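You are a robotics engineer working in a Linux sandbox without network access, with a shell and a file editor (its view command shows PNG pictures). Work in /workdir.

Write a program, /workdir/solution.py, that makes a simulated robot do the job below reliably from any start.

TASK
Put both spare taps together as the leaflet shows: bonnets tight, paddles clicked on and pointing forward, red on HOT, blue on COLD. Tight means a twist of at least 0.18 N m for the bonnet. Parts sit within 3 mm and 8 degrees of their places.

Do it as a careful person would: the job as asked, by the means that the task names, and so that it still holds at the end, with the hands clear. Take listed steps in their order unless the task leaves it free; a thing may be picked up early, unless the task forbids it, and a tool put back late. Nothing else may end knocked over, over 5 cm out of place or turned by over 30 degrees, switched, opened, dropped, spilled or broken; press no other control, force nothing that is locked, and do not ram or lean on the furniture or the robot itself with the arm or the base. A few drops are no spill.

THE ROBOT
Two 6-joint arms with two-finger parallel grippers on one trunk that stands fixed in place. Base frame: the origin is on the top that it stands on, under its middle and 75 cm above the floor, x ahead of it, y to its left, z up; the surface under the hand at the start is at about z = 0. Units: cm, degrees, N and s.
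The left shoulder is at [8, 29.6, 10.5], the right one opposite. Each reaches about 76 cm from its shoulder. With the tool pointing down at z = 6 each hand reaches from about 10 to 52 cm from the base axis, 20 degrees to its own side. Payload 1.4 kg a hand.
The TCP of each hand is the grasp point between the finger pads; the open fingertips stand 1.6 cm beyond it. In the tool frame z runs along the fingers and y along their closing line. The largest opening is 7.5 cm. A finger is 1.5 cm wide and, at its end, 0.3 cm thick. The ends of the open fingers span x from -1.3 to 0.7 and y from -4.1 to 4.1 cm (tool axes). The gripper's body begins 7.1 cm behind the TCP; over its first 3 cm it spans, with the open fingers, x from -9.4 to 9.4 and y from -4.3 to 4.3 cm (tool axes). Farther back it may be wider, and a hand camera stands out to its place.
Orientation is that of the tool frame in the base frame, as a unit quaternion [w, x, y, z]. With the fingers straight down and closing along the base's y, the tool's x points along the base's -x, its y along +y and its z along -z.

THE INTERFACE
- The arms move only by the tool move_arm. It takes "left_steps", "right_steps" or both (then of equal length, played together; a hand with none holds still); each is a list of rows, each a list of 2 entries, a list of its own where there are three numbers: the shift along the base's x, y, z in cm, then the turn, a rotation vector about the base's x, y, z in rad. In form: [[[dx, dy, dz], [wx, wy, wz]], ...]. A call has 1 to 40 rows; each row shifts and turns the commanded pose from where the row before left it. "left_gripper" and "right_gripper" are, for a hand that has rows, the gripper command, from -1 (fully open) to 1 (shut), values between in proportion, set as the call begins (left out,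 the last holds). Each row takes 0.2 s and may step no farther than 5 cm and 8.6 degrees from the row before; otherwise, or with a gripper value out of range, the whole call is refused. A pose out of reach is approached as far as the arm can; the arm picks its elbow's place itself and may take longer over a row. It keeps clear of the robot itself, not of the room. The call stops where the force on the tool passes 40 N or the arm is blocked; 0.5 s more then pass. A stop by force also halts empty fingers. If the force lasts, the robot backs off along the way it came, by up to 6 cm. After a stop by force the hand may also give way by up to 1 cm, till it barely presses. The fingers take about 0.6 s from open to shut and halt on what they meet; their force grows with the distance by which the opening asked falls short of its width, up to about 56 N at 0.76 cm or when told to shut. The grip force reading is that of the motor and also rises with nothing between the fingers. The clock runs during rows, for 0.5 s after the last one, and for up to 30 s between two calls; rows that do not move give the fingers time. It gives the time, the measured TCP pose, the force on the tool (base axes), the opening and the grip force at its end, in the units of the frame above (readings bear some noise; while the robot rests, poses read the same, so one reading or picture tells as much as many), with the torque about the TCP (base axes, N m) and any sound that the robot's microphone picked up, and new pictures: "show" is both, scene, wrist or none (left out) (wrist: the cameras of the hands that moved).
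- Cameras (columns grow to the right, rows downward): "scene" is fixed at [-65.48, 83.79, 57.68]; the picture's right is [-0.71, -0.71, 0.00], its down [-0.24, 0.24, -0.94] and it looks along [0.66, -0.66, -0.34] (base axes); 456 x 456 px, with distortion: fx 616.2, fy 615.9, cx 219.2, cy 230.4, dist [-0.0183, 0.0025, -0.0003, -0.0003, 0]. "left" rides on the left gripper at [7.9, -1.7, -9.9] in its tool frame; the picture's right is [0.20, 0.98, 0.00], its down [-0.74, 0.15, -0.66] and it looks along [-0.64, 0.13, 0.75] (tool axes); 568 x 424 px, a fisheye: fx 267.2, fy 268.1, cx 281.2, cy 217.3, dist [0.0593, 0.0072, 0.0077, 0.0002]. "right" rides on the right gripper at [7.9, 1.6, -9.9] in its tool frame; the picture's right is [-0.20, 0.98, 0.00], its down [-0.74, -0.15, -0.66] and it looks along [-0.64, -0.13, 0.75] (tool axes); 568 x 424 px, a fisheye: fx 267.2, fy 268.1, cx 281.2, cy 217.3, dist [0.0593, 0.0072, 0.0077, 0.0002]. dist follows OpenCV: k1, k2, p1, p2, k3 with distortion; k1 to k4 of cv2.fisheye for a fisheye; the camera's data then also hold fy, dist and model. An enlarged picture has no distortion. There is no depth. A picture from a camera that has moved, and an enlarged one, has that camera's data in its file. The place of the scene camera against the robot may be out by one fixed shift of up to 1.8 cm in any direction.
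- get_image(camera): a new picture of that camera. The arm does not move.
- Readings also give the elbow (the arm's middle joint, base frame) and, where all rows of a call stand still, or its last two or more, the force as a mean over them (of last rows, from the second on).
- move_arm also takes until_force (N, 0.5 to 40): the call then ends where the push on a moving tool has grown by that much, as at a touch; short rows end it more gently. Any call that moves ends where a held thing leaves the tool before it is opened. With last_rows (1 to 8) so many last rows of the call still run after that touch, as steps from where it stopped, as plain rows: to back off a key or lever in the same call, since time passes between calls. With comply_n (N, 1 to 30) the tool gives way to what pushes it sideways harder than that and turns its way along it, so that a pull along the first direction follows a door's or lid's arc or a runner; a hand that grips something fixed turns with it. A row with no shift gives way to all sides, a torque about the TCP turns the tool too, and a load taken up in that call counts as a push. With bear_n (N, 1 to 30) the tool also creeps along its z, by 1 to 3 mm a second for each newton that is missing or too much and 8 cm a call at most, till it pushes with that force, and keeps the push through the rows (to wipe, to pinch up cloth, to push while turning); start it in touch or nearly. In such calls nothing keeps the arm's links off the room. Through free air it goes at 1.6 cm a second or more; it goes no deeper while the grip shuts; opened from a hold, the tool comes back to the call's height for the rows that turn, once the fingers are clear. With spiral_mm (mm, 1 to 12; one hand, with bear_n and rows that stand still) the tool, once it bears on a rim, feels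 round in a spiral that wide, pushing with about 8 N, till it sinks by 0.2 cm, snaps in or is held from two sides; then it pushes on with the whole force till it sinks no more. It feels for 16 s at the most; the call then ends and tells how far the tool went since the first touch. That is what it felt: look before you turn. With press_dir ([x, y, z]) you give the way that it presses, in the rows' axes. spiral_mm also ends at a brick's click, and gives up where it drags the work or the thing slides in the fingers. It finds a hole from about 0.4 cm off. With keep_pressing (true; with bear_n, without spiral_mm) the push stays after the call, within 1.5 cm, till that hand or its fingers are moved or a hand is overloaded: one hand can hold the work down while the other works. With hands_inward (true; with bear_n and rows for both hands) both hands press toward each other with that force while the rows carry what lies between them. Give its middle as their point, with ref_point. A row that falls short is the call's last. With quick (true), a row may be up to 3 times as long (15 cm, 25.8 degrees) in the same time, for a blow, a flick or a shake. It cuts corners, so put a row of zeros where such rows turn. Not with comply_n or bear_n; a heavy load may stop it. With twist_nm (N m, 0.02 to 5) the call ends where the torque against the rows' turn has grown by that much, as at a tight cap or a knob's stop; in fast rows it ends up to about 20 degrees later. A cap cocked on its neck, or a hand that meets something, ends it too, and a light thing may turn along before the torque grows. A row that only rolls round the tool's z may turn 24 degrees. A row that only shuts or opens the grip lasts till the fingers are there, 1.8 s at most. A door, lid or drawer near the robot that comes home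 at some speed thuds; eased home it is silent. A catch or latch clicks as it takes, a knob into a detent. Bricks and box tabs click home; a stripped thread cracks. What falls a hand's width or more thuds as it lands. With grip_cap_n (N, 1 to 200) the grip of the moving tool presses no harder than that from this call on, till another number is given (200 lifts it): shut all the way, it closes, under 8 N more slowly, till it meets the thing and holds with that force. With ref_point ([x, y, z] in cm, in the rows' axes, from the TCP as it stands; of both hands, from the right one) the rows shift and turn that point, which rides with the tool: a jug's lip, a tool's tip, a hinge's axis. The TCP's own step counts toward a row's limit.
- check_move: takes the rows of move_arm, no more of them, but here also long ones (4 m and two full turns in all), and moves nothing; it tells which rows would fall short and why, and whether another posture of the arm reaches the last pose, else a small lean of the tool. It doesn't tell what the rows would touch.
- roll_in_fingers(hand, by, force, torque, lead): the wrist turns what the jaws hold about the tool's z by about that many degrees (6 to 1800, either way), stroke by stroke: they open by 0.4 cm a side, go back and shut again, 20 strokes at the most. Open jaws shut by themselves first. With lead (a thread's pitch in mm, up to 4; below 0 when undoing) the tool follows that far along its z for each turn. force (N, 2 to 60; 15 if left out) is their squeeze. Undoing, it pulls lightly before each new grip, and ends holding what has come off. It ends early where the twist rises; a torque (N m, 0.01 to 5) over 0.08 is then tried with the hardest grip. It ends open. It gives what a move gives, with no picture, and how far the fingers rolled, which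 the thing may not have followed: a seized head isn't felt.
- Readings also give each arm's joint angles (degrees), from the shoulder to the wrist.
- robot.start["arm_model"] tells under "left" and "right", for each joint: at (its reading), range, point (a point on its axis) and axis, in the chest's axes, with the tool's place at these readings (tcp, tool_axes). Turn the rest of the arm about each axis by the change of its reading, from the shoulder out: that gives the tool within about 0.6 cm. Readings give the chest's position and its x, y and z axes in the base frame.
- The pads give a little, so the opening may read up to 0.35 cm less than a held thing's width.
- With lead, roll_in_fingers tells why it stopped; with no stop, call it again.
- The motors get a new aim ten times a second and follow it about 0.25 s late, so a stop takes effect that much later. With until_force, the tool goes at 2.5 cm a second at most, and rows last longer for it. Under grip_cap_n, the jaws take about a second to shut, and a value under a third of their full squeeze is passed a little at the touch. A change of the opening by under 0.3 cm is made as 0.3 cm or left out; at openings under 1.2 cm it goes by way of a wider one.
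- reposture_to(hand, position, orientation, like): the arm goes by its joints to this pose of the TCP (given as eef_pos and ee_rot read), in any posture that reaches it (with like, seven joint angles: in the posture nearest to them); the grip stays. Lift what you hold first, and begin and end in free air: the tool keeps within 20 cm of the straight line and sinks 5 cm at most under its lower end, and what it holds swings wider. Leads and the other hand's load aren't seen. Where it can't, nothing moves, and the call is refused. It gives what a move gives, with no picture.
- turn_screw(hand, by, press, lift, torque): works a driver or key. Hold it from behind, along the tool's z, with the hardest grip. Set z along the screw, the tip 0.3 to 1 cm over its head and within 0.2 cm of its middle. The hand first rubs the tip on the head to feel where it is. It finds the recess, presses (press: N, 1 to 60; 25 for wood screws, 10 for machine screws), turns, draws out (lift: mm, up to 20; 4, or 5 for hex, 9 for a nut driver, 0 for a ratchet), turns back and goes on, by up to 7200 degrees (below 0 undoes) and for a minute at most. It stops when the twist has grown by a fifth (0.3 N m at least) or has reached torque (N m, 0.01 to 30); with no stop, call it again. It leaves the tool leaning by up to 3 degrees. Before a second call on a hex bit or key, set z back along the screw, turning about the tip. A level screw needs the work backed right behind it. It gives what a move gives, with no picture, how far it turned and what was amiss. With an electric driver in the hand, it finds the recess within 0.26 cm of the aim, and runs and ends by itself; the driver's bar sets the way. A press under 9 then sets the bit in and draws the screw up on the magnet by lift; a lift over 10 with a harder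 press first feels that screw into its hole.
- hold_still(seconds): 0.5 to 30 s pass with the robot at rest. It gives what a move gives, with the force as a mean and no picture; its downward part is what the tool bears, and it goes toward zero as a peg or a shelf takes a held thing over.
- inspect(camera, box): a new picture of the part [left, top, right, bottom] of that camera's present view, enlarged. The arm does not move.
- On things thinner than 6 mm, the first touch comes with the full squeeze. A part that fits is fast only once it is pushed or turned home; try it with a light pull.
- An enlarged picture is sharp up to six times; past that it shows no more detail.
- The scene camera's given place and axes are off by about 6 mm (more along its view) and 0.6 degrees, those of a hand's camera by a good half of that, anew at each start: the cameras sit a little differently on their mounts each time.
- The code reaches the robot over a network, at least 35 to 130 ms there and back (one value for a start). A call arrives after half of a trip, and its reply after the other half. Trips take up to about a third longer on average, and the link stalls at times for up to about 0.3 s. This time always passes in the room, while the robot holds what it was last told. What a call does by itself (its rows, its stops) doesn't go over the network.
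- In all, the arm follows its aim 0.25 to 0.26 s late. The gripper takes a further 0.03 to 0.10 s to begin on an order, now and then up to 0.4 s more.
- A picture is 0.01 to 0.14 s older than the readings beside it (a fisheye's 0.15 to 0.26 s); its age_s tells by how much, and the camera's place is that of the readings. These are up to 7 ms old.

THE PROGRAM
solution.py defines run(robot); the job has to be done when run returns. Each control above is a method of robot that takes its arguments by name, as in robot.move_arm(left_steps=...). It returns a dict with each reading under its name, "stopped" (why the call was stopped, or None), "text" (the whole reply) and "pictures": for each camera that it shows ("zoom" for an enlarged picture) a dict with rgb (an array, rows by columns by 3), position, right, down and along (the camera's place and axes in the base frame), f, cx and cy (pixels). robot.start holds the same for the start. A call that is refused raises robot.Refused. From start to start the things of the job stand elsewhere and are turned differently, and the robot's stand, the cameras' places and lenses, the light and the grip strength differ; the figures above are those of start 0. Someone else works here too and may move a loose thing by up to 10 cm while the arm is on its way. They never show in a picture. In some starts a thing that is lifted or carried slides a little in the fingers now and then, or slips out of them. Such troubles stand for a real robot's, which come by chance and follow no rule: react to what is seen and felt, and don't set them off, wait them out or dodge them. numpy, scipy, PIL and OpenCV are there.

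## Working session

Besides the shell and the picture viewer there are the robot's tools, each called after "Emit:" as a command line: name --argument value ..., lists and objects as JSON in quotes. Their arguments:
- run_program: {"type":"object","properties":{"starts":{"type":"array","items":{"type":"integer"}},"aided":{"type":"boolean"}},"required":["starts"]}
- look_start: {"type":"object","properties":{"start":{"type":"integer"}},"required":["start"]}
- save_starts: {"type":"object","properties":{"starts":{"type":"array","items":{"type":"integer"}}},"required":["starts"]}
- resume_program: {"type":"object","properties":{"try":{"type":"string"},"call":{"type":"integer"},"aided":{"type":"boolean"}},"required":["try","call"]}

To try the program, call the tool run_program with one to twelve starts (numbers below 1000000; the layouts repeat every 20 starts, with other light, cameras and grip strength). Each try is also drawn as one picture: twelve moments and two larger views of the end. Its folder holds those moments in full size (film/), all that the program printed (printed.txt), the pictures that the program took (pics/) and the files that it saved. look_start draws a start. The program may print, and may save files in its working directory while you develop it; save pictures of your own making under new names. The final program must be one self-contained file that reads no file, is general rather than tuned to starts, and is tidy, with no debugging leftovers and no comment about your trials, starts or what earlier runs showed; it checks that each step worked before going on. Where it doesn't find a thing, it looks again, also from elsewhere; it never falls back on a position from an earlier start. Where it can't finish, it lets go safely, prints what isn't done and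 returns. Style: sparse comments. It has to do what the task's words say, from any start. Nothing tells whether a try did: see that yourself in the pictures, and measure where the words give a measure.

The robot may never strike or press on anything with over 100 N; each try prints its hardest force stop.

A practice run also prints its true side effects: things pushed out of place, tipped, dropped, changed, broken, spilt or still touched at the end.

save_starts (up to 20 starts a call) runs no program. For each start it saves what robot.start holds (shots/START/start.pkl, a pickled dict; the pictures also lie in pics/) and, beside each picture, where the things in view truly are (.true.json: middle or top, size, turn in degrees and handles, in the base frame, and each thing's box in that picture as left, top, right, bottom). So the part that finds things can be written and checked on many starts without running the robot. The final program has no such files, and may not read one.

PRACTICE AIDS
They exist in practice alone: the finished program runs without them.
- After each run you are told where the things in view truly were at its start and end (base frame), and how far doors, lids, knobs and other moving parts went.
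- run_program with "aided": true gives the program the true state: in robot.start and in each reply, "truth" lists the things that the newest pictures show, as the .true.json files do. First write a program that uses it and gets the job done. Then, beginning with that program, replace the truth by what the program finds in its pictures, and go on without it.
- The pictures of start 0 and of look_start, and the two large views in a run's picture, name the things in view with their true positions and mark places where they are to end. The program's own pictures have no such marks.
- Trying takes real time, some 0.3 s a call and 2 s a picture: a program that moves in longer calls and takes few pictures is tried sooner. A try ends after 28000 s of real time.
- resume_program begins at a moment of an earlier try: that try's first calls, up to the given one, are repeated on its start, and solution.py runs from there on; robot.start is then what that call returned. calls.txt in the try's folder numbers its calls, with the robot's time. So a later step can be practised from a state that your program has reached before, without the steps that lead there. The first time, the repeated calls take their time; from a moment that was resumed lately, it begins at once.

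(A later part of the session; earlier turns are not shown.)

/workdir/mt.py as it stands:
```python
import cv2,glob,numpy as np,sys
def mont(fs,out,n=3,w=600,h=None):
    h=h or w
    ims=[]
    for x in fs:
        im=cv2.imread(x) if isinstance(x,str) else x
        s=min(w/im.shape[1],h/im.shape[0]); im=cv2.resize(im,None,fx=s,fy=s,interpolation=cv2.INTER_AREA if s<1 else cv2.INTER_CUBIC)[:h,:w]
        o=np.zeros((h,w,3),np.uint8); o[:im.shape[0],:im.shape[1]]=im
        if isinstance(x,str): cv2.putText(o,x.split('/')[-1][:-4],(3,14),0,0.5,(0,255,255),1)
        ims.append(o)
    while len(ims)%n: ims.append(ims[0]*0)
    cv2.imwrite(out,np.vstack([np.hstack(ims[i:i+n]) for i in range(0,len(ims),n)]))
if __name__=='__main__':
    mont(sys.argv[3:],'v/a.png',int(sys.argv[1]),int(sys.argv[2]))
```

```bash
cd /workdir; cat src/c_vision.py src/d_arm.py
```

```text
# ---------------------------------------------------------------- vision

class View:
    """A picture, its lens, the camera's pose T, and the solids that block its sight."""

    def __init__(self, picture, T, blocks=()):
        self.rgb = np.ascontiguousarray(picture["rgb"])
        self.size = np.array(self.rgb.shape[1::-1])
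        self.f = np.array([picture["f"], picture.get("fy", picture["f"])])
        self.c = np.array([picture["cx"], picture["cy"]])
        self.fisheye = picture.get("model") == "fisheye"
        self.k = np.array(picture.get("dist", np.zeros(4)), float)
        self.T = T
        self.blocks = list(blocks)
        self.cache = {}

    @property
    def eye(self):
        return self.T[:3, 3]

    def bend(self, t):
        k, s = self.k, t * t
        if self.fisheye:
            return 1 + s * (k[0] + s * (k[1] + s * (k[2] + s * k[3])))
        return 1 + s * (k[0] + s * k[1])

    def project(self, P):
        V = (np.asarray(P, float) - self.eye) @ self.T[:3, :3]
        r = np.hypot(V[..., 0], V[..., 1]) + 1e-9
        t = np.arctan2(r, V[..., 2]).clip(0, 1.5)
        if not self.fisheye:
            t = np.tan(t)
        return V[..., :2] * (t * self.bend(t) / r)[..., None] * self.f + self.c

    def ray(self, uv):
        m = (np.asarray(uv, float) - self.c) / self.f
        t = r = norm(m) + 1e-9
        for _ in range(10):
            t = r / self.bend(t)
        if not self.fisheye:
            t = np.arctan(t)
        return np.concatenate([m * (np.sin(t) / r)[..., None], np.cos(t)[..., None]], -1) @ self.T[:3, :3].T

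    def on_plane(self, uv, z):
        d = self.ray(uv)
        return self.eye + d * ((z - self.eye[2]) / np.minimum(d[..., 2], -1e-3))[..., None]

    def inside(self, uv, margin=4):
        ok = np.all((uv > margin) & (uv < self.size - 1 - margin), -1)
        return ok & (norm(uv - self.c) < 1.13 * self.f[0] - margin) if self.fisheye else ok

    def scale(self, P):
        """Pixels per cm at a point."""
        side = unit(np.cross(P - self.eye, self.T[:3, 1])) * 0.1
        return 10 * norm(self.project(P + side) - self.project(P))

    def smooth(self, sigma):
        if sigma not in self.cache:
            self.cache[sigma] = cv2.GaussianBlur(self.rgb.astype(np.float32), (0, 0), sigma)
        return self.cache[sigma]

    def sample(self, uv, sigma, image=None):
        uv = np.asarray(uv, np.float32)
        flat = uv.reshape(-1, uv.shape[-2], 2)
        image = self.smooth(sigma) if image is None else image
        got = cv2.remap(image, flat, None, cv2.INTER_LINEAR, borderMode=cv2.BORDER_REPLICATE)
        return got.reshape(uv.shape[:-1] + (-1,))

    def grain(self, sigma):
        """Edge direction as a double angle, of length near 1 on an edge and near 0 elsewhere."""
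        if ("grain", sigma) not in self.cache:
            gx, gy = (cv2.Sobel(self.smooth(sigma), -1, i, 1 - i, scale=0.125) for i in (1, 0))
            xx, yy, xy = (gx * gx).mean(2), (gy * gy).mean(2), (gx * gy).mean(2)
            floor = 6 * np.median(xx + yy) + (0.7 / sigma) ** 2
            self.cache["grain", sigma] = np.dstack([xx - yy, 2 * xy]) / (xx + yy + floor)[..., None]
        return self.cache["grain", sigma]

    def outline(self, shape, T, blocks=()):
        """The edge samples of a shape at pose T that this picture shows, with pixels and normals."""
        edges = shape.edges(apply(inv(T), self.eye))
        world = moved(T, edges)
        uv = self.project(world[:, :3])
        t = unit(self.project(world[:, :3] + 0.01 * world[:, 3:6]) - uv)
        ok = self.inside(uv)
        ok[ok] = ~hidden(world[ok, :3], self.eye, self.blocks + list(blocks), 0.06)
        return edges[ok], uv[ok], np.c_[t[ok, 1], -t[ok, 0]]

    def snap(self, kinds, uv, n, reach):
        """Offsets along the normals to the nearest good edges, and where there is one."""
        s = np.arange(-reach - 1.5, reach + 1.51, 0.5)
        along = uv[:, None] + s[:, None] * n[:, None]
        t = (n[:, ::-1] * [1, -1])[:, None] * (1 if self.fisheye else 2)
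        rgb = sum(self.sample(along + k * t, 0.7 if self.fisheye else 0.9) for k in (-1, 0, 1)) / 3
        d = (rgb[:, 3:] - rgb[:, :-3]) / 1.5
        mixes = np.array([[1 / 3, 1 / 3, 1 / 3], [1, -0.5, -0.5], [-0.5, -0.5, 1], [0, 0, 0]])
        g = np.where((kinds == ANY)[:, None], norm(d) / 3 ** 0.5, np.einsum("isc,ic->is", d, mixes[kinds.astype(int)]))
        s = s[1:-2] + 0.25
        peak = (g[:, 1:-1] >= g[:, 2:]) & (g[:, 1:-1] > g[:, :-2]) & (g[:, 1:-1] > 1.3)
        merit = peak * np.sqrt(g[:, 1:-1].clip(0)) * np.exp(-0.5 * (s[1:-1] / (0.6 * reach)) ** 2)
        i, rows = merit.argmax(1) + 1, np.arange(len(uv))
        a, b, c = g[rows, i - 1], g[rows, i], g[rows, i + 1]
        return s[i] + 0.25 * (a - c) / np.minimum(a - 2 * b + c, -1e-6), peak.any(1)

    def support(self, shape, T, blocks=(), sigma=1.0):
        """How well the picture's edges follow the shape's: up to 1."""
        _, uv, n = self.outline(shape, T, blocks)
        if len(uv) < 12:
            return 0.0
        grain = self.sample(uv, sigma, self.grain(sigma))
        return float(np.mean(grain[:, 0] * (n[:, 0] ** 2 - n[:, 1] ** 2) + grain[:, 1] * 2 * n[:, 0] * n[:, 1]))

    def slide(self, shape, T, reach, blocks=(), sigma=1.5):
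        """The best shift in the picture, up to reach pixels, of a shape's outline, and its support."""
        _, uv, n = self.outline(shape, T, blocks)
        if len(uv) < 12:
            return np.zeros(2), 0.0
        reach, step = int(reach), max(1, int(sigma))
        key = ("padded", sigma, reach)
        if key not in self.cache:
            self.cache[key] = [np.pad(c, reach) for c in cv2.split(self.grain(sigma))]
        cos, sin = self.cache[key]
        skip = len(uv) // 160 + 1
        total = 0
        for (u, v), (a, b) in zip(np.round(uv[::skip]).astype(int), n[::skip].astype(np.float32)):
            cut = np.s_[v:v + 2 * reach + 1:step, u:u + 2 * reach + 1:step]
            total = total + cos[cut] * (a * a - b * b) + sin[cut] * (2 * a * b)
        v, u = np.unravel_index(total.argmax(), total.shape)
        return np.array([u, v]) * step - reach, float(total.max() / len(uv[::skip]))


def fit(views, shape, T, spread, reaches, blocks=(), prior=None):
    """Draws a shape onto the edges in the views. spread is the doubt in the prior pose, in the shape's axes.

    Gives the pose and the information matrix of the edges.
    """
    prior = T if prior is None else prior
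    weight = np.diag(1 / np.square(spread)) if np.ndim(spread) == 1 else np.linalg.inv(spread)
    info = np.zeros((6, 6))
    for reach in reaches:
        pairs = []
        for view in views:
            edges, uv, n = view.outline(shape, T, blocks)
            if len(uv) > 5:
                d, ok = view.snap(edges[:, 6], uv, n, reach)
                pairs.append((view, edges[ok, :3], (uv + d[:, None] * n)[ok], n[ok]))
        if not pairs:
            break

        def misses(at):
            return np.concatenate([((v.project(apply(at, P)) - uv) * n).sum(1) for v, P, uv, n in pairs])

        base = misses(T)
        J = np.array([misses(nudged(T, d * 1e-4)) - base for d in np.eye(6)]).T / 1e-4
        x, off = np.zeros(6), gap(prior, T)
        noise = 0.8 if views[0].fisheye else 2.0
        for _ in range(6):
            w = 1 / (1 + ((base + J @ x) / max(noise / 2.5, reach / 4)) ** 2) / noise ** 2
            info = J.T @ (w[:, None] * J)
            x = -np.linalg.solve(info + weight, J.T @ (w * base) + weight @ off)
        T = nudged(T, x)
    return T, info


def find_labels(view, centre, span):
    """Looks for the HOT and COLD labels round a place. Gives their match (up to 1) and the holder's pose."""
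    step = 0.25
    xs, ys = (np.arange(c - s, c + s, step) for c, s in zip(centre, np.add(span, 11)))
    points = np.dstack([*np.meshgrid(xs, ys, indexing="ij"), np.full((len(xs), len(ys)), 1.66)])
    uv = view.project(points)
    rgb = view.sample(uv, 0.7) * view.inside(uv)[..., None]
    tint = (rgb - rgb.mean(2, keepdims=True)) / (rgb.mean(2, keepdims=True) + 15)
    red, blue = (np.clip((c - 0.05) / 0.25, 0, 1).astype(np.float32) for c in (tint[..., 0], tint[..., 2] - 0.12))
    a, b = np.meshgrid(*[np.arange(-11, 11, step)] * 2, indexing="ij")
    best = (0.0, None)
    for yaw in np.arange(-30, 31, 3) * DEG:
        x, y = np.cos(yaw) * a + np.sin(yaw) * b, np.cos(yaw) * b - np.sin(yaw) * a
        matches = []
        for image, s in ((red, 1), (blue, -1)):
            out = np.maximum(np.abs(x + 3.67) - 0.92, np.abs(y - 5 * s) - 2.8)
            core, rim = out < 0, (out > 0.3) & (out < 1.2)
            matches.append(cv2.matchTemplate(image, (core / core.sum() - rim / rim.sum()).astype(np.float32), cv2.TM_CCORR))
        match = np.sqrt(matches[0].clip(0) * matches[1].clip(0))
        if match.max() > best[0]:
            i, j = np.unravel_index(match.argmax(), match.shape)
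            best = (float(match.max()), pose(turn(yaw * UP), (xs[i] + 11, ys[j] + 11, 0)))
    return best


# ---------------------------------------------------------------- arms

JOINTS = [0, 1, 3, 4, 5, 6]
# An arm's unknowns: joint offsets, their slopes, sag at shoulder and elbow, the camera's mount,
# a shift in the base's axes and one in the tool's.
ARM_DOUBT = np.r_[np.full(6, 2.0 * DEG), np.full(6, 0.007), 0.1 * DEG, 0.3 * DEG,
                  0.4, 0.4, 0.6, np.full(3, 0.4 * DEG), np.full(3, 3.0), 0.2, 0.05, 0.05]
MOUNT = np.s_[14:20]
PLAY = np.r_[np.full(3, 0.06), np.full(3, 0.15 * DEG)]


def tool_turn(yaw, pitch=0.0):
    """Fingers down, their backs toward yaw; a positive pitch lowers the camera's side."""
    return turn(yaw * UP) @ turn([0, -pitch, 0]) @ DOWN


def yaw_of(T):
    return wrap(heading(T[:3, 1]) - np.pi / 2)


class Arm:
    """One arm: its joint model, corrected by the unknowns x, and its moves in true coordinates."""

    def __init__(self, link, name):
        self.link, self.name, self.side = link, name, SIDE[name]
        model, chest = link.last["arm_model"][name], np.array(link.last["chest position"])
        self.at = np.array(model["at"])[JOINTS] * DEG
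        self.range = np.array(model["range"])[JOINTS] * DEG
        self.points = np.array(model["point"])[JOINTS] + chest
        self.axes = unit(np.array(model["axis"])[JOINTS])
        self.tool = pose(turn(rotvec(np.array(model["tool_axes"]).T)), model["tcp"] + chest)
        self.base = self.points[0] * [1, 1, 0]
        along = unit([-0.6435, 0.1315 * self.side, 0.754])
        down = unit(np.cross(along, [0.2003 * self.side, 0.9797, 0]))
        self.drawn_mount = pose(np.array([np.cross(down, along), down, along]).T, (7.9, -1.645 * self.side, -9.95))
        self.lens = link.last["pictures"][name]
        self.x = np.zeros(len(ARM_DOUBT))
        self.x[13] = 0.3 * DEG
        self.held = None

    def chain(self, q):
        T, axes, points = np.eye(4), [], []
        for a, p, d in zip(self.axes, self.points, q - self.at):
            axes.append(T[:3, :3] @ a)
            points.append(T[:3, :3] @ p + T[:3, 3])
            R = turn(a * d)
            T = T @ pose(R, p - R @ p)
        return T @ self.tool, np.array(axes), np.array(points)

    def true_joints(self, q, x):
        T, axes, points = self.chain(q)
        masses = np.array([1.2, 1.0, 0.5, 0.8])
        middles = np.array([points[1:3].mean(0), points[2:4].mean(0), points[4], apply(T, (0, 0, -10))])
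        load = [masses[j - 1:] @ np.cross(middles[j - 1:] - points[j], -0.0981 * UP) @ axes[j] for j in (1, 2)]
        sag = np.r_[0, x[12] * (load[0] - 5), x[13] * (load[1] - 4.5), 0, 0, 0]
        return q + x[:6] + x[6:12] * (q - [0.5, 0.2, 1.6, 1.2, 1.57, 0.3]) + sag

    def true_pose(self, q, read, x=None):
        x = self.x if x is None else x
        T = self.chain(self.true_joints(q, x))[0] @ inv(self.chain(q)[0]) @ read
        return shifted(T, x[20:23] + T[:3, :3] @ x[23:])

    def mount(self, x=None):
        return nudged(self.drawn_mount, (self.x if x is None else x)[MOUNT])

    def solve(self, T, margin=2 * DEG):
        """The joint readings at which the tool truly stands at T, or None."""
        T = shifted(T, -self.x[20:23] - T[:3, :3] @ self.x[23:])
        wrist = apply(T, (-4.4, 0, -16.6)) - self.base
        if not 8 < np.hypot(*wrist[:2]) < 58:
            return None
        swing = heading(wrist)
        q = np.array([swing * self.axes[0, 2], 0.3, 1.5, 1.1, np.pi / 2, self.side * wrap(yaw_of(T) - swing)])
        for _ in range(25):
            now, axes, points = self.chain(q)
            miss = np.r_[T[:3, 3] - now[:3, 3], 20 * cv2.Rodrigues(T[:3, :3] @ now[:3, :3].T)[0].ravel()]
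            if np.abs(miss).max() < 0.002:
                read = q - (self.true_joints(q, self.x) - q)
                read -= self.true_joints(read, self.x) - q
                return read if np.all((read > self.range[:, 0] + margin) & (read < self.range[:, 1] - margin)) else None
            J = np.vstack([np.cross(axes, now[:3, 3] - points).T, 20 * axes.T])
            step = np.linalg.solve(J.T @ J + 0.05 * np.eye(6), J.T @ miss)
            q = q + step * min(1, 0.5 / np.abs(step).max())
        return None

    def reading(self, key):
        return self.link.last[f"{self.name}_{key}"]

    @property
    def joints(self):
        return np.array(self.reading("joint angles"))[JOINTS] * DEG

    @property
    def read_pose(self):
        return pose(Rotation.from_quat(np.roll(self.reading("ee_rot"), -1)).as_matrix(), self.reading("eef_pos"))

    @property
    def pose(self):
        return self.true_pose(self.joints, self.read_pose)

    @property
    def opening(self):
        return self.reading("opening")

    def rows(self, path):
        rows, before = [], self.read_pose
        for T in path:
            q = self.solve(T, margin=0.0)
            if q is None:
                raise Trouble(f"the {self.name} arm cannot reach {np.round(T[:3, 3], 1)}")
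            after = self.chain(q)[0]
            shift, spin = after[:3, 3] - before[:3, 3], rotvec(after[:3, :3] @ before[:3, :3].T)
            n = int(max(norm(shift) / 4.5, norm(spin) / (8.3 * DEG))) + 1
            rows += [[(shift / n).tolist(), (spin / n).tolist()]] * n
            before = after
        return rows

    def play(self, rows, opening=None, rest=0, **options):
        rows = rows + [[[0, 0, 0], [0, 0, 0]]] * rest
        if opening is not None:
            options[f"{self.name}_gripper"] = float(np.clip(1 - opening / 3.75, -1, 1))
        for i in range(0, len(rows), 40):
            reply = self.link.call("move_arm", **{f"{self.name}_steps": rows[i:i + 40]}, **options)
            if reply["stopped"]:
                break
        return reply

    def line(self, goal, step=1.5):
        start = self.pose
        d, w = goal[:3, 3] - start[:3, 3], rotvec(goal[:3, :3] @ start[:3, :3].T)
        n = int(max(norm(d) / step, norm(w) / (6 * DEG))) + 1
        return [pose(turn(w * t) @ start[:3, :3], start[:3, 3] + d * t) for t in np.arange(1, n + 1) / n]

    def polar(self, T):
        """A pose as swing, radius and height about the arm's base, yaw against the swing, and lean."""
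        p = T[:3, 3] - self.base
        lean = rotvec(T[:3, :3] @ tool_turn(yaw_of(T)).T) @ turn(yaw_of(T) * UP)
        return np.r_[heading(p), np.hypot(*p[:2]), p[2], wrap(yaw_of(T) - heading(p)), lean]

    def unpolar(self, c):
        R = turn((c[0] + c[3]) * UP) @ turn(c[4:]) @ DOWN
        return pose(R, self.base + [c[1] * np.cos(c[0]), c[1] * np.sin(c[0]), c[2]])

    def arc(self, start, goal):
        a, b = self.polar(start), self.polar(goal)
        d = b - a
        span = np.hypot(norm(d[1:3]), d[0] * max(a[1], b[1]))
        n = int(max(span / 2.2, (abs(d[0] + d[3]) + norm(d[4:])) / (5.2 * DEG))) + 1
        return [self.unpolar(a + d * t * t * (3 - 2 * t)) for t in np.arange(1, n + 1) / n]

    def move(self, path, **options):
        reply = self.play(self.rows(path), **options)
        if reply["stopped"] and not {"until_force", "twist_nm"} & set(options):
            raise Trouble(f"the {self.name} arm was stopped: {reply['stopped']}")
        return reply

    def settle(self, goal, within=0.04, tries=4):
        """Steps toward a pose till the fingertips rest there."""
        for _ in range(tries):
            miss = gap(goal, self.pose)
            if norm(miss[:2]) < within and abs(miss[2]) < 2 * within and norm(miss[3:]) < 0.8 * DEG:
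                break
            self.move(self.line(goal))

    def grip(self, opening, force=None):
        options = {} if force is None else {"grip_cap_n": force}
        return self.play([], opening=opening, rest=4 if force is None else 7, **options)

    def view(self, picture, T=None):
        T = self.pose if T is None else T
        return View(picture, T @ self.mount(), placed(T, hand_solids(self.opening)))

    def look(self):
        return self.view(self.link.call("get_image", camera=self.name)["pictures"][self.name])

    def zoom(self, point, radius):
        """An enlarged view of what lies within a radius of a point."""
        wide = self.view(self.lens)
        half = min(max(44.0, radius * wide.scale(point)), 200.0)
        u, v = np.clip(wide.project(point), half, wide.size - half)
        frame = [int(u - half), int(v - half), int(u + half), int(v + half)]
        return self.view(self.link.call("inspect", camera=self.name, box=frame)["pictures"]["zoom"])


class Link:
    """The robot with its latest readings."""

    def __init__(self, robot):
        self.robot, self.last = robot, dict(robot.start)

    def call(self, name, **arguments):
        try:
            reply = getattr(self.robot, name)(**arguments)
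        except self.robot.Refused as refusal:
            raise Trouble(f"{name} was refused: {refusal}") from None
        if name != "check_move":
            self.last.update(reply)
        return reply


class Calibration:
    """A Kalman filter over both arms' unknowns and the holder's place (x, y, yaw)."""

    def __init__(self, arms):
        self.arms = arms
        self.place = np.zeros(3)
        self.P = np.diag(np.r_[ARM_DOUBT, ARM_DOUBT, 3.0, 3.0, 0.2] ** 2)
        for arm in arms:
            self.trust_fingertips(arm)

    @property
    def holder(self):
        return pose(turn(self.place[2] * UP), (*self.place[:2], 0))

    def span(self, arm):
        n = len(ARM_DOUBT)
        return np.r_[np.arange(n) + n * self.arms.index(arm), np.arange(3) + 2 * n]

    def linearize(self, arm, model):
        x = np.r_[arm.x, self.place]
        T = model(x)
        H = np.zeros((6, len(self.P)))
        H[:, self.span(arm)] = np.array([gap(T, model(x + d * 1e-5)) for d in np.eye(len(x))]).T / 1e-5
        return T, H

    def update(self, H, miss, info, slack):
        info = np.linalg.solve(np.eye(6) + info @ slack, info)
        gain = self.P @ H.T @ np.linalg.solve(np.eye(6) + info @ H @ self.P @ H.T, info)
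        step = gain @ miss
        self.P = self.P - gain @ H @ self.P
        self.P = (self.P + self.P.T) / 2
        for arm in self.arms:
            arm.x = arm.x + step[self.span(arm)[:-3]]
        self.place = self.place + step[-3:]

    def trust_fingertips(self, arm):
        """In the middle of an arm's reach its fingertips lie near where they are read."""
        q = arm.solve(arm.unpolar(np.r_[-arm.side * 15 * DEG, 25, 5, 0, 0, 0, 0]))
        read = arm.chain(q)[0]
        T, H = self.linearize(arm, lambda x: arm.true_pose(q, read, x[:-3]))
        self.update(H, gap(T, read), np.diag([8.0, 8.0, 8.0, 0, 0, 0]), np.zeros((6, 6)))

    def see_fingers(self, arm, views):
        """Finds the camera's mount from the outline of the open fingers."""
        _, H = self.linearize(arm, lambda x: inv(arm.mount(x[:-3])))
        shape, T = finger_outline(arm.opening), np.eye(4)
        for view in views:
            view.T, view.blocks = arm.mount(), []
        wide, *close = views
        tries = [shifted(T, d * unit(-wide.eye)) for d in (-0.8, -0.4, 0, 0.4, 0.8)]
        (shift, _), T = max(((wide.slide(shape, t, 24), t) for t in tries), key=lambda pair: pair[0][1])
        aim = wide.ray(wide.project(T[:3, 3]) + shift)
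        T = pose(p=wide.eye + aim * norm(T[:3, 3] - wide.eye))
        spread = ARM_DOUBT[MOUNT] * [2, 2, 2, 1, 1, 1]
        T, info = fit([wide], shape, T, spread, (8, 5, 3, 2), prior=np.eye(4))
        if close:
            T, info = fit(close, shape, T, spread, (12, 8, 5, 4), prior=np.eye(4))
        support = min(view.support(shape, T, sigma=1.5) for view in close or [wide])
        if support > 0.4:
            self.update(H, gap(np.eye(4), T), info, np.diag(np.r_[np.full(3, 0.01), np.full(3, 0.3 * DEG)] ** 2))
        return support

    def see_holder(self, arm, view, shape, blocks=(), guess=None):
        """Fits the holder in a wide view and learns from it. Gives its pose there, or None."""
        q, read = arm.joints, arm.read_pose

        def model(x):
            holder = pose(turn(x[-1] * UP), (x[-3], x[-2], 0))
            return inv(arm.true_pose(q, read, x[:-3]) @ arm.mount(x[:-3])) @ holder

        expected, H = self.linearize(arm, model)
        expected = view.T @ expected
        lever = inv(expected) @ arm.pose
        R, p = lever[:3, :3], lever[:3, 3]
        carry = np.block([[R, np.cross(p, R.T).T], [np.zeros((3, 3)), R]])
        slack = carry @ np.diag(PLAY ** 2) @ carry.T
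        doubt = H @ self.P @ H.T + slack
        reaches = (5, 3, 2, 2) if guess is None else (12, 10, 8, 6, 4, 3, 2, 2)
        T, info = fit([view], shape, expected if guess is None else guess, 4 * doubt, reaches, blocks, expected)
        if view.support(shape, T, blocks) < 0.55:
            return None
        seen = inv(view.T) @ T
        self.update(H, gap(expected, T), info, slack)
        view.T = arm.pose @ arm.mount()
        return view.T @ seen
```

```bash
cd /workdir; cat exp/common.py lib.py dev.py build.py survey.py
```

```text
HOLDER = Shape([LABELS, BOARD] + [moved(pose(p=t), BORE) for t in TAPS.values()], solids=HOLDER_SOLIDS[1:])
class X:
    def __init__(s, robot):
        s.link = Link(robot); s.arms = [Arm(s.link, h) for h in SIDE]; s.cal = Calibration(s.arms); s.found = False; s.seen = {a: 0 for a in s.arms}; s.truth = {}; s.start = robot.start; s.mem = {}
        s.keep(robot.start)
    def keep(s, r):
        t = r.get("truth") or []
        if isinstance(t, dict): t = sum((v["things"] if isinstance(v, dict) else v for v in t.values()), [])
        for th in t:
            s.truth.setdefault(th["name"], [])
            if not any(norm(np.array(o["centre"]) - th["centre"]) < 1.5 for o in s.truth[th["name"]]): s.truth[th["name"]].append(th)
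    def fingers(s):
        for a in s.arms:
            zs = [a.zoom(apply(a.pose, (0, k * 3.75, 0.3)), 2.4) for k in (1, -1)]
            print(a.name, "fingers", s.cal.see_fingers(a, [a.view(a.lens)] + zs), a.x[14:])
    def learn(s, a):
        v = a.look(); s.keep(s.link.last); g = None
        if s.seen[a] < 2:
            m, g = find_labels(v, (28, 0), (8, 25))
            if m < 0.5: print(a.name, "no labels", m); return v
            if not s.found: s.cal.place = np.r_[g[:2, 3], 0]; s.found = True
        before = inv(v.T) @ s.cal.holder; tool = inv(a.mount())
        T = s.cal.see_holder(a, v, HOLDER, guess=g)
        if T is None: print(a.name, "holder fit failed"); return v
        s.seen[a] += 1; e = gap(inv(before) @ tool, inv(inv(v.T) @ T) @ tool)
        print(a.name, "holder", round(v.support(HOLDER, T), 2), e[:3] * 10, e[3:] / DEG, s.cal.place)
        LOG[v.index][2]["view"].update(T=v.T.copy(), tool=a.pose, x=a.x.copy(), holder=T)
        return v
    def go(s, a, goal, z=13.0, **k):
        p = a.pose; path = []
        if p[2, 3] < z - 0.5: path = a.line(shifted(p, (z - p[2, 3]) * UP)); p = path[-1]
        over = shifted(goal, max(0, z - goal[2, 3]) * UP)
        path += a.arc(p, over)
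        if goal[2, 3] < z: path += a.arc(over, goal)
        r = a.move(path, **k)
        if "short" in r["text"]: print(r["text"][:400])
        return r
    def at(s, a, swing, r, z, roll=0, pitch=0):
        return a.unpolar(np.r_[-a.side * swing * DEG, r, z, -a.side * roll * DEG, 0, -pitch * DEG, 0])
    def park(s, a): s.go(a, s.at(a, -15, 20, 14))
    def survey(s, zooms=False):
        for a in s.arms:
            for c in ((45, 21, 16.5), (10, 21, 16.5), (30, 24, 14, 40), (55, 25, 14, -45), (-25, 21, 16.5)):
                s.go(a, s.at(a, *c)); s.learn(a)
                if zooms and len(c) == 3:
                    for b in ([84, 10, 284, 210], [284, 10, 484, 210]):
                        a.view(s.link.call("inspect", camera=a.name, box=b)["pictures"]["zoom"])
    def state(s, a, t=""):
        T = a.pose
        print(t, a.name, "t", s.link.last["time_s"], T[:3, 3], "lean", (T[:3, 2] + UP)[:2] / DEG, "F", a.reading("contact_force"), "M", a.reading("wrist_torque"), "open", a.opening, a.reading("finger_force"), s.link.last["stopped"])
    def save(s, name):
        st = dict(x=[a.x for a in s.arms], held=[a.held for a in s.arms], P=s.cal.P, place=s.cal.place, last={k: v for k, v in s.link.last.items() if k != "pictures"}, start=s.start, truth=s.truth, mem=s.mem)
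        pickle.dump(st, open(name + ".pkl", "wb")); print("checkpoint", name, "time", s.link.last["time_s"], "calls", sum(e[0] not in ("note", "start") for e in LOG))
    @classmethod
    def load(cls, robot, path):
        st = pickle.load(open(path, "rb"))
        class R: start = st["start"]
        s = cls(R); s.link.robot = robot; s.link.last.update(st["last"]); s.cal.P, s.cal.place = st["P"], st["place"]; s.truth = st["truth"]; s.mem = st["mem"]
        for a, x, h in zip(s.arms, st["x"], st["held"]): a.x, a.held = x, h; s.seen[a] = 5
        s.found = True; LOG.append(("start", {}, _pack(st["start"])))
        return s
    def place_fit(s, v, shape, T, reach, spread, blocks=()):
        c = apply(T, shape.fixed[:, :3].mean(0)); k = v.scale(c)
        sh, _ = v.slide(shape, T, reach * k, blocks, sigma=2.5)
        T1 = shifted(T, v.on_plane(v.project(c) + sh, c[2]) - c)
        T1, info = fit([v], shape, T1, spread, (8, 6, 4, 3, 3), blocks)
        return T1, v.support(shape, T1, blocks, 1.5)
    def pick(s, a, kind, shape, near, zg, force, op, yaw=None):
        t = min(s.truth[kind], key=lambda t: norm(np.array(t["centre"])[:2] - near)); c = np.array(t["centre"]); c[2] = t["foot_top_z"][0]
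        T = pose(p=c)
        if "paddle" in kind: T = pose(turn((t["yaw"] - 90) * DEG * UP), c) @ pose(p=(-2.05, 0, 0)); yaw = wrap(heading(T[:3, 0]) + np.pi)
        yaw = heading(c - a.base) if yaw is None else yaw
        mid = shape.fixed[:, :3].mean(0); rad = norm(shape.fixed[:, :3] - mid).max() + 1.0; note("part", kind=kind, at=T.copy())
        for h in (9, 3.0, 0):
            G = pose(tool_turn(yaw), T[:3, 3] + (zg + h) * UP); G[2, 3] = c[2] + zg + h
            if h == 9: s.go(a, G, opening=op); s.learn(a)
            else: a.move(a.line(G)); a.settle(G)
            v = a.zoom(apply(T, mid), rad); T, sup = s.place_fit(v, shape, pose(T[:3, :3], (*T[:2, 3], c[2])), 1.0, [1, 1, 0.3, .01, .01, .1 if "paddle" in kind else 1e-3])
            print(kind, h, T[:3, 3], round(sup, 2), "in hand", (inv(a.pose) @ T)[:3, 3])
        a.grip(0, force); s.state(a, "grip"); a.held = inv(a.pose) @ T; a.move(a.line(shifted(a.pose, 4 * UP)))
        v = a.zoom(apply(a.pose @ a.held, mid), rad); T, sup = s.place_fit(v, shape, a.pose @ a.held, 0.5, [1, 1, 0.3, .05, .05, .1 if "paddle" in kind else 1e-3])
        a.held = inv(a.pose) @ T; print("   held", a.held[:3, 3], a.held[:2, 2] / DEG, round(sup, 2))
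    def aim(s, a, shape, name, z, yaw, blocks=(), hs=(3.0, 0.4, 0.4, 0.4), tap=None):
        """bring the held part's origin to height z+h over the tap's axis"""
        tap = s.cal.holder @ pose(p=TAPS[name]) if tap is None else tap; mid = shape.fixed[:, :3].mean(0)
        for i, h in enumerate(hs):
            R = align(tool_turn(yaw) @ a.held[:3, 2], UP) @ tool_turn(yaw); G = pose(R, tap[:3, 3] + (z + h) * UP - R @ a.held[:3, 3])
            if i == 0: s.go(a, G, z=max(13, G[2, 3])); s.learn(a); tap = s.cal.holder @ pose(p=TAPS[name])
            else: a.move(a.line(G)); a.settle(G)
            T = a.pose @ a.held; lo, hi = apply(tap, (0, 0, 5.8)), apply(T, mid * [1, 1, 2])
            v = a.zoom((lo + hi) / 2, norm(hi - lo) * 0.36 + 1.4)
            T, s1 = s.place_fit(v, shape, T, 0.15, [.3, .3, 0.2, .03, .03, .1 if shape is PADDLE else 1e-3]); a.held = inv(a.pose) @ T
            if shape is not PADDLE or i == 0:
                tap, s2 = s.place_fit(v, TAP, tap, 0.4, [.5, .5, 0.1, .004, .004, 1e-3], placed(T, shape.solids) + placed(tap, blocks))
            off = T[:3, 3] - tap[:3, 3]; print("   aim", h, "off", off, "lean", T[:2, 2] / DEG, "held", a.held[:3, 3], "tap", tap[:3, 3], round(s1, 2), round(s2, 2))
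            if i and norm(off[:2]) < 0.035: break
        return tap
    def do(s, a, t, rows, **k):
        r = a.play(rows, **k); s.state(a, t)
        extra = [l for l in r["text"].split("\n") if not l.startswith(("left_", "right_", "time_s", "chest", "right joints", "left joints"))]
        if a.held is not None: print("      part at", (a.pose @ a.held)[:3, 3])
        if extra: print("      ", " | ".join(extra)[:500])
        return r
from tools import *
import glob
for f in sorted(glob.glob('/workdir/src/[a-z]_*.py')): exec(compile(open(f).read(),f,'exec'))
from mt import mont
def overlay(v,items,k=1,gam=.7):
    im=(255*(v.rgb[...,::-1]/255.)**gam).astype(np.uint8)
    im=cv2.resize(im,None,fx=k,fy=k,interpolation=cv2.INTER_CUBIC) if k!=1 else im.copy()
    for it in items:
        shape,T=it[:2]; _,uv,n=v.outline(shape,T,*it[2:])
        for p in uv: cv2.circle(im,tuple(np.round(((p+.5)*k-.5)*16).astype(int)),12,(0,255,255),-1,cv2.LINE_AA,4)
    return im
class FakeRobot:
    def __init__(s,start): s.start=start
class Log(list):
    def __init__(s,run):
        d=glob.glob(f'/workdir/runs/{run}*')[0] if not run.startswith('/') else run
        s.dir=d; super().__init__(pickle.load(open(d+'/log.pkl','rb')))
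    def pic(s,i,key=None):
        ps=s[i][2]['pictures']; p=dict(ps[key] if key else list(ps.values())[0])
        if 'rgb' not in p: p['rgb']=cv2.imdecode(p['png'],1)
        return p
    def view(s,i):
        m=s[i][2]['view']; v=View(s.pic(i),m['T'].copy(),placed(m['tool'],hand_solids(m['opening']))); v.tool=m['tool']; v.meta=m; v.index=i; return v
    def views(s): return [i for i,e in enumerate(s) if 'view' in e[2]]
    def notes(s,tag=None): return [(i,e[1]) for i,e in enumerate(s) if e[0]=='note' and (tag is None or e[1]['tag']==tag)]
    def start(s):
        r=dict(s[0][2]); r['pictures']={k:s.pic(0,k) for k in r['pictures']}; return r
def bgr(v,gam=.7): return (255*(v.rgb[...,::-1]/255.)**gam).astype(np.uint8)
def tag(im,t):
    im=np.ascontiguousarray(im); cv2.putText(im,str(t),(4,20),0,.7,(0,255,255),2); return im

# ---------------------------------------------------------------- DEV
import pickle, time, traceback
np.set_printoptions(precision=3, suppress=True, linewidth=200)
LOG = []
def _pack(reply):
    r = dict(reply); pics = {}
    for k, p in (r.get("pictures") or {}).items():
        p = dict(p); p["png"] = cv2.imencode(".png", np.ascontiguousarray(p.pop("rgb")), [cv2.IMWRITE_PNG_COMPRESSION, 1])[1]; pics[k] = p
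    r["pictures"] = pics
    return r
_call = Link.call
def _logged(self, name, **k):
    if not LOG: LOG.append(("start", {}, _pack(self.robot.start)))
    try:
        r = _call(self, name, **k)
    except Trouble as e:
        LOG.append(("refused", k, {"why": str(e), "pictures": {}})); raise
    LOG.append((name, k, _pack(r)))
    return r
Link.call = _logged
def note(tag, **k):
    LOG.append(("note", dict(k, tag=tag), {"pictures": {}}))
_view = Arm.view
def _noted(self, picture, T=None):
    v = _view(self, picture, T)
    if picture is not self.lens:
        v.index = len(LOG) - 1
        LOG[-1][2]["view"] = dict(arm=self.name, T=v.T.copy(), tool=self.pose, x=self.x.copy(), opening=self.opening, q=self.joints, read=self.read_pose)
    return v
Arm.view = _noted
def dev_run(body, robot):
    t0 = time.time(); c0 = time.process_time()
    try:
        body(robot)
    except Exception:
        traceback.print_exc(file=__import__("sys").stdout)
    finally:
        print("real", round(time.time() - t0), "cpu", round(time.process_time() - c0), "calls", len(LOG))
        pickle.dump(LOG, open("log.pkl", "wb"))
import sys,glob
s=''.join(open(f).read() for f in sorted(glob.glob('/workdir/src/[a-z]_*.py')))
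if len(sys.argv)>1:
    s+=open('/workdir/dev.py').read()
    if sys.argv[1]!='dev': s+='\n'+open(sys.argv[1]).read()
    s+='\n_run = run\ndef run(robot): dev_run(_run, robot)\n'
compile(s,'solution.py','exec'); open('/workdir/solution.py','w').write(s); print(s.count('\n'),'lines')
import json,pickle
for s in range(20):
    th={}
    allt=[]
    for c in ['scene','left','right']:
        for t in json.load(open(f'shots/{s}/pics/000_{c}.true.json'))['things']:
            k=(t['name'],tuple(t['centre']))
            th[k]=t
    st=pickle.load(open(f'shots/{s}/start.pkl','rb'))
    print('== ',s,st['left_eef_pos'],st['right_eef_pos'],st['pictures']['scene']['position'],st['pictures']['scene']['f'],st['pictures']['scene']['rgb'].shape,st['pictures']['left']['f'],st['pictures']['left']['rgb'].shape, st['chest position'])
    for k,t in sorted(th.items()):
        if 'water' in k[0] or 'grille' in k[0]: continue
        print('   ',k[0],t['centre'],t.get('size'),t.get('yaw'),t.get('tilt'),t.get('foot_top_z'))
```

```bash
cd /workdir; python3 survey.py | grep -v -E "leaflet|cloth|dispenser|cooler|board" | head -330 | cut -c1-130 | awk '/^==/{print $1,$2; next} {print}' | head -120; cat exp/e8_.py exp/e6_.py
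```

```text
== 0
    blue paddle [32.2, 28.6, 1.3] [3.4, 5.9, 1.6] 77.0 0 [0.5, 2.1]
    bonnet [30.0, -13.0, 1.8] [3.3, 3.3, 2.6] -90.0 0 [0.5, 3.1]
    bonnet [33.1, 17.1, 1.8] [3.3, 3.3, 2.6] 162.0 0 [0.5, 3.1]
    red paddle [30.0, -22.1, 1.3] [3.4, 5.9, 1.6] -12.0 0 [0.5, 2.1]
    seal cup [18.1, -0.6, 1.5] [1.9, 1.9, 2.0] 68.0 0 [0.5, 2.5]
    seal cup [24.5, -17.3, 1.5] [1.9, 1.9, 2.0] 142.0 0 [0.5, 2.5]
    spring [17.8, 3.2, 1.2] [1.2, 1.2, 1.4] 103.0 0 [0.5, 1.9]
    spring [26.6, 31.7, 0.6] [1.2, 1.2, 1.4] -180.0 90 [-0.2, 1.4]
    tap holder [28.5, 2.0, 3.8] [20.0, 10.0, 6.6] -90.0 0 [0.5, 7.1]
    valve stem [16.6, -15.8, 2.7] [1.7, 1.7, 4.4] -138.0 0 [0.5, 4.9]
    valve stem [17.2, 34.0, 2.2] [1.7, 1.7, 4.4] -167.0 0 [0.0, 4.4]
== 1
    blue paddle [29.6, 31.8, 1.1] [3.4, 5.9, 1.6] -109.0 7 [0.0, 2.3]
    bonnet [30.0, 17.0, 1.8] [3.3, 3.3, 2.6] -90.0 0 [0.5, 3.1]
    bonnet [32.9, -14.3, 1.8] [3.3, 3.3, 2.6] 103.0 0 [0.5, 3.1]
    red paddle [26.2, -24.1, 1.3] [3.4, 5.9, 1.6] 62.0 0 [0.5, 2.1]
    seal cup [17.1, -15.4, 1.5] [1.9, 1.9, 2.0] 72.0 0 [0.5, 2.5]
    seal cup [17.9, 10.1, 1.5] [1.9, 1.9, 2.0] 33.0 0 [0.5, 2.5]
    spring [18.7, 5.1, 1.2] [1.2, 1.2, 1.4] 0.0 0 [0.5, 1.9]
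    spring [25.2, 22.7, 1.2] [1.2, 1.2, 1.4] -24.0 0 [0.5, 1.9]
    tap holder [28.5, 2.0, 3.8] [20.0, 10.0, 6.6] -90.0 0 [0.5, 7.1]
    valve stem [15.5, 22.0, 2.2] [1.7, 1.7, 4.4] -56.0 0 [0.0, 4.4]
    valve stem [20.3, -9.2, 2.7] [1.7, 1.7, 4.4] 86.0 0 [0.5, 4.9]
== 2
    blue paddle [33.7, 21.0, 1.1] [3.4, 5.9, 1.6] 179.0 7 [0.0, 2.3]
    bonnet [29.4, 9.5, 1.8] [3.3, 3.3, 2.6] -63.0 0 [0.5, 3.1]
    bonnet [30.9, -26.4, 1.8] [3.3, 3.3, 2.6] 119.0 0 [0.5, 3.1]
    drip tray [48.2, 30.2, 1.9] [22.7, 7.4, 2.3] -92.0 0 [0.7, 3.0]
    red paddle [19.3, -9.5, 1.3] [3.4, 5.9, 1.6] -146.0 0 [0.5, 2.1]
    seal cup [19.8, 2.9, 1.5] [1.9, 1.9, 2.0] -84.0 0 [0.5, 2.5]
    seal cup [33.1, -33.8, 1.5] [1.9, 1.9, 2.0] 33.0 0 [0.5, 2.5]
    spring [19.1, 18.8, 1.2] [1.2, 1.2, 1.4] -95.0 0 [0.5, 1.9]
    tap holder [28.5, -8.0, 3.8] [20.0, 10.0, 6.6] -90.0 0 [0.5, 7.1]
    valve stem [16.9, 24.3, 2.2] [1.7, 1.7, 4.4] 155.0 0 [0.0, 4.4]
    valve stem [26.6, -33.7, 2.7] [1.7, 1.7, 4.4] 8.0 0 [0.5, 4.9]
== 3
    blue paddle [22.1, 27.0, 0.8] [3.4, 5.9, 1.6] 103.0 0 [0.0, 1.6]
    bonnet [31.7, 9.0, 1.8] [3.3, 3.3, 2.6] -49.0 0 [0.5, 3.1]
    bonnet [32.4, -22.5, 1.8] [3.3, 3.3, 2.6] 144.0 0 [0.5, 3.1]
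    drip tray [48.2, 30.2, 1.9] [22.7, 7.4, 2.3] -92.0 0 [0.7, 3.0]
    red paddle [28.5, -33.4, 1.3] [3.4, 5.9, 1.6] 25.0 0 [0.5, 2.1]
    seal cup [16.6, 3.3, 1.5] [1.9, 1.9, 2.0] 173.0 0 [0.5, 2.5]
    seal cup [17.9, -6.8, 1.5] [1.9, 1.9, 2.0] 36.0 0 [0.5, 2.5]
    spring [23.8, 13.1, 1.2] [1.2, 1.2, 1.4] -54.0 0 [0.5, 1.9]
    spring [31.0, -27.5, 1.2] [1.2, 1.2, 1.4] -21.0 0 [0.5, 1.9]
    tap holder [28.5, -8.0, 3.8] [20.0, 10.0, 6.6] -90.0 0 [0.5, 7.1]
    valve stem [22.1, -21.4, 2.7] [1.7, 1.7, 4.4] 104.0 0 [0.5, 4.9]
    valve stem [39.7, 24.4, 2.2] [1.7, 1.7, 4.4] -44.0 0 [0.0, 4.4]
== 4
    blue paddle [29.7, 21.7, 1.2] [3.4, 5.9, 1.6] -113.0 7 [0.0, 2.3]
    bonnet [30.0, -23.0, 1.8] [3.3, 3.3, 2.6] -90.0 0 [0.5, 3.1]
    bonnet [30.9, 9.9, 1.8] [3.3, 3.3, 2.6] -85.0 0 [0.5, 3.1]
    drip tray [48.2, 30.2, 1.9] [22.7, 7.4, 2.3] -92.0 0 [0.7, 3.0]
    red paddle [32.0, -32.1, 1.3] [3.4, 5.9, 1.6] -175.0 0 [0.5, 2.1]
    seal cup [18.0, 3.0, 1.5] [1.9, 1.9, 2.0] 77.0 0 [0.5, 2.5]
    seal cup [25.9, -23.4, 1.5] [1.9, 1.9, 2.0] 179.0 0 [0.5, 2.5]
    spring [16.9, 14.2, 1.2] [1.2, 1.2, 1.4] -64.0 0 [0.5, 1.9]
    spring [22.0, -29.0, 1.2] [1.2, 1.2, 1.4] -23.0 0 [0.5, 1.9]
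    tap holder [28.5, -8.0, 3.8] [20.0, 10.0, 6.6] -90.0 0 [0.5, 7.1]
    valve stem [18.3, 25.9, 2.2] [1.7, 1.7, 4.4] 88.0 0 [0.0, 4.4]
== 5
    blue paddle [20.2, 38.3, 0.8] [3.4, 5.9, 1.6] 153.0 0 [0.0, 1.6]
    bonnet [29.7, 20.4, 1.8] [3.3, 3.3, 2.6] -132.0 0 [0.5, 3.1]
    bonnet [30.0, -13.0, 1.8] [3.3, 3.3, 2.6] -90.0 0 [0.5, 3.1]
    red paddle [18.9, -12.7, 1.3] [3.4, 5.9, 1.6] 26.0 0 [0.5, 2.1]
    seal cup [20.7, 16.8, 1.5] [1.9, 1.9, 2.0] 23.0 0 [0.5, 2.5]
    seal cup [24.9, 17.4, 1.5] [1.9, 1.9, 2.0] -169.0 0 [0.5, 2.5]
    spring [16.5, -18.6, 1.2] [1.2, 1.2, 1.4] 38.0 0 [0.5, 1.9]
    spring [35.0, 26.4, 1.2] [1.2, 1.2, 1.4] 145.0 0 [0.5, 1.9]
    tap holder [28.5, 2.0, 3.8] [20.0, 10.0, 6.6] -90.0 0 [0.5, 7.1]
    valve stem [22.7, 27.2, 2.7] [1.7, 1.7, 4.4] 103.0 0 [0.5, 4.9]
    valve stem [27.5, -17.2, 2.7] [1.7, 1.7, 4.4] 46.0 0 [0.5, 4.9]
== 6
    blue paddle [26.0, 28.9, 0.8] [3.4, 5.9, 1.6] 0.0 0 [0.0, 1.6]
    bonnet [30.2, 9.2, 1.8] [3.3, 3.3, 2.6] 28.0 0 [0.5, 3.1]
    bonnet [33.0, -26.1, 1.8] [3.3, 3.3, 2.6] -118.0 0 [0.5, 3.1]
    drip tray [48.2, 30.2, 1.9] [22.7, 7.4, 2.3] -92.0 0 [0.7, 3.0]
    red paddle [19.7, -30.5, 1.3] [3.4, 5.9, 1.6] -90.0 0 [0.5, 2.1]
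    seal cup [18.0, -8.7, 1.5] [1.9, 1.9, 2.0] -136.0 0 [0.5, 2.5]
    seal cup [19.8, 9.3, 1.5] [1.9, 1.9, 2.0] 76.0 0 [0.5, 2.5]
    spring [16.5, 16.2, 1.2] [1.2, 1.2, 1.4] 38.0 0 [0.5, 1.9]
    spring [24.3, -24.5, 1.2] [1.2, 1.2, 1.4] 42.0 0 [0.5, 1.9]
    tap holder [28.5, -8.0, 3.8] [20.0, 10.0, 6.6] -90.0 0 [0.5, 7.1]
    valve stem [18.1, -21.7, 2.7] [1.7, 1.7, 4.4] -40.0 0 [0.5, 4.9]
    valve stem [21.7, 26.1, 2.2] [1.7, 1.7, 4.4] 73.0 0 [0.0, 4.4]
== 7
    blue paddle [27.1, 25.0, 1.3] [3.4, 5.9, 1.6] 176.0 0 [0.5, 2.1]
    bonnet [28.7, 16.9, 1.8] [3.3, 3.3, 2.6] -113.0 0 [0.5, 3.1]
    bonnet [30.0, -13.0, 1.8] [3.3, 3.3, 2.6] -90.0 0 [0.5, 3.1]
    red paddle [30.9, -18.6, 1.3] [3.4, 5.9, 1.6] 107.0 0 [0.5, 2.1]
    seal cup [16.6, 7.6, 1.5] [1.9, 1.9, 2.0] -140.0 0 [0.5, 2.5]
    seal cup [22.9, -13.9, 1.5] [1.9, 1.9, 2.0] -124.0 0 [0.5, 2.5]
    spring [16.6, 2.5, 1.2] [1.2, 1.2, 1.4] -59.0 0 [0.5, 1.9]
    spring [16.9, 36.9, 0.7] [1.2, 1.2, 1.4] 124.0 0 [0.0, 1.4]
    tap holder [28.5, 2.0, 3.8] [20.0, 10.0, 6.6] -90.0 0 [0.5, 7.1]
    valve stem [19.4, -23.2, 2.7] [1.7, 1.7, 4.4] -22.0 0 [0.5, 4.9]
    valve stem [33.3, 35.6, 2.2] [1.7, 1.7, 4.4] 48.0 0 [0.0, 4.4]
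== 8
    blue paddle [30.3, 20.3, 1.0] [3.4, 5.9, 1.6] -22.0 5 [0.0, 2.0]
    bonnet [31.9, -24.7, 1.8] [3.3, 3.3, 2.6] -178.0 0 [0.5, 3.1]
    bonnet [32.5, 9.6, 1.8] [3.3, 3.3, 2.6] -35.0 0 [0.5, 3.1]
    drip tray [48.2, 30.2, 1.9] [22.7, 7.4, 2.3] -92.0 0 [0.7, 3.0]
    red paddle [19.2, -14.6, 1.3] [3.4, 5.9, 1.6] -169.0 0 [0.5, 2.1]
    seal cup [22.8, -25.1, 1.5] [1.9, 1.9, 2.0] -54.0 0 [0.5, 2.5]
    seal cup [27.7, -21.7, 1.5] [1.9, 1.9, 2.0] -60.0 0 [0.5, 2.5]
    spring [19.5, -30.4, 1.2] [1.2, 1.2, 1.4] 94.0 0 [0.5, 1.9]
    spring [24.0, 20.5, 1.2] [1.2, 1.2, 1.4] 38.0 0 [0.5, 1.9]
    tap holder [28.5, -8.0, 3.8] [20.0, 10.0, 6.6] -90.0 0 [0.5, 7.1]
    valve stem [22.1, 16.3, 2.7] [1.7, 1.7, 4.4] 92.0 0 [0.5, 4.9]
    valve stem [25.5, -29.7, 2.7] [1.7, 1.7, 4.4] 167.0 0 [0.5, 4.9]
== 9
    blue paddle [15.0, 15.7, 1.0] [3.4, 5.9, 1.6] -179.0 7 [-0.1, 2.1]
    bonnet [30.0, -23.0, 1.8] [3.3, 3.3, 2.6] -90.0 0 [0.5, 3.1]
    bonnet [33.5, 9.7, 1.8] [3.3, 3.3, 2.6] 32.0 0 [0.5, 3.1]
    drip tray [48.2, 30.2, 1.9] [22.7, 7.4, 2.3] -92.0 0 [0.7, 3.0]
    red paddle [31.6, -31.9, 1.3] [3.4, 5.9, 1.6] 70.0 0 [0.5, 2.1]
    seal cup [21.1, -14.0, 1.5] [1.9, 1.9, 2.0] -89.0 0 [0.5, 2.5]
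    seal cup [25.7, -23.5, 1.5] [1.9, 1.9, 2.0] -82.0 0 [0.5, 2.5]
    spring [24.0, 14.5, 1.2] [1.2, 1.2, 1.4] 123.0 0 [0.5, 1.9]
def run(robot):
    x = X.load(robot, "/workdir/runs/013_start24/snug.pkl"); a = x.arms[1]; tap = x.mem["tap"]; a.held = None
    def spin(T, ang, dz=0, n=None):
        n = n or int(abs(ang) / (7 * DEG)) + 1
        return [shifted(tap @ pose(turn(-ang * t * UP)) @ inv(tap) @ T, dz * t * UP) for t in np.arange(1, n + 1) / n]
    def th(r, n): return [(t["centre"], t["yaw"], t["tilt"]) for t in r["truth"] if t["name"] == n and t["centre"][2] > 5]
    for k in range(2):
        y0 = yaw_of(a.pose); r = a.play(a.rows(spin(a.pose, 40 * DEG, n=16)), twist_nm=0.45); print("turned", (y0 - yaw_of(a.pose)) / DEG, th(r, "bonnet"), r["stopped"])
    a.grip(5); a.move(a.line(shifted(a.pose, 4 * UP))); a.zoom(apply(tap, (0, 0, 8)), 2.8)
    x.pick(a, "red paddle", PADDLE, (32, -32), 1.85, 50, 3.6)
    R = tool_turn(0); R = align(R @ a.held[:3, 2], UP) @ R
    def at(tap, d): return pose(R, tap[:3, 3] + d - R @ a.held[:3, 3])
    x.go(a, at(tap, (1.0, 3.2, 11.0)), z=14); x.learn(a); tap = x.cal.holder @ pose(p=TAPS["HOT"])
    v = a.zoom(apply(tap, (0, 0, 8.3)), 2.8); blocks = placed(a.pose @ a.held, PADDLE.solids)
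    B, s = x.place_fit(v, BONNET, shifted(tap, 6.02 * UP), 0.5, [.5, .5, .1, .004, .004, 1e-3], blocks); print("bonnet", B[:3, 3], s)
    S, s = x.place_fit(v, STEM, shifted(B, -0.5 * UP), 0.1, [.1, .1, .1, .004, .004, 1e-3], blocks + placed(B, BONNET.solids)); print("stem", S[:3, 3], s)
    tap = shifted(B, -6.02 * UP); x.mem["tap"] = tap
    a.move(a.line(at(tap, (0, 0, 10.4)))); a.settle(at(tap, (0, 0, 10.3))); a.look(); x.save("paddle")
    for k in range(10):
        r = x.do(a, "down", [[[0, 0, -0.25], [0, 0, 0]]], rest=2); print(th(r, "red paddle"))
        if a.reading("contact_force")[2] > 28: break
    for k in range(4):
        r = x.do(a, "up", [[[0, 0, 0.3], [0, 0, 0]]], rest=2); print(th(r, "red paddle"), th(r, "valve stem"))
    a.grip(4); a.move(a.line(shifted(a.pose, 3 * UP))); a.zoom(apply(tap, (-1.5, 0, 9)), 4)
    x.go(a, pose(tool_turn(80 * DEG, 30 * DEG), apply(tap, (0, 1, 13)))); a.zoom(apply(tap, (-1, 0, 8.5)), 3.5)
def run(robot):
    x = X.load(robot, "/workdir/runs/012_start24/turned.pkl"); a = x.arms[1]; tap = x.mem["tap"]; a.held = None
    def spin(T, ang, dz=0, n=None):
        n = n or int(abs(ang) / (7 * DEG)) + 1
        return [shifted(tap @ pose(turn(-ang * t * UP)) @ inv(tap) @ T, dz * t * UP) for t in np.arange(1, n + 1) / n]
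    def centred(z): return pose(tool_turn(yaw_of(a.pose)), (*tap[:2, 3] + [0.05, 0], z))
    def look(z):
        v = a.zoom(apply(tap, (0, 0, 7.6)), 2.8)
        T, s = x.place_fit(v, BONNET, shifted(tap, z * UP), 0.5, [.3, .3, .3, .03, .03, 1e-3]); t, s2 = x.place_fit(v, TAP, tap, 0.3, [.5, .5, 0.1, .004, .004, 1e-3], placed(T, BONNET.solids))
        print("   seen", T[:3, 3] - t[:3, 3], T[:2, 2] / DEG, round(s, 2), round(s2, 2))
    x.do(a, "open", [], opening=4.4, rest=3); a.settle(centred(8.9)); a.settle(centred(8.9)); look(6.4); a.grip(0, 25)
    for stroke in range(6):
        y0 = yaw_of(a.pose)
        r = x.do(a, "turn", a.rows(spin(a.pose, 210 * DEG, -0.17)), twist_nm=0.15); print("   turned", wrap(y0 - yaw_of(a.pose) - np.pi) / DEG + 180)
        if r["stopped"]: break
        x.do(a, "open", [], opening=4.4, rest=3)
        a.play(a.rows(spin(centred(8.9), -210 * DEG))); a.settle(centred(8.9)); look(6.2 - .17 * stroke); a.grip(0, 25)
    x.save("snug")
    for k in range(14):
        r = x.do(a, "more", a.rows(spin(a.pose, 5 * DEG)), rest=2); print("   yaw", yaw_of(a.pose) / DEG, "truth", [t["yaw"] for t in r["truth"] if t["name"] == "bonnet"])
    look(5.9)
```

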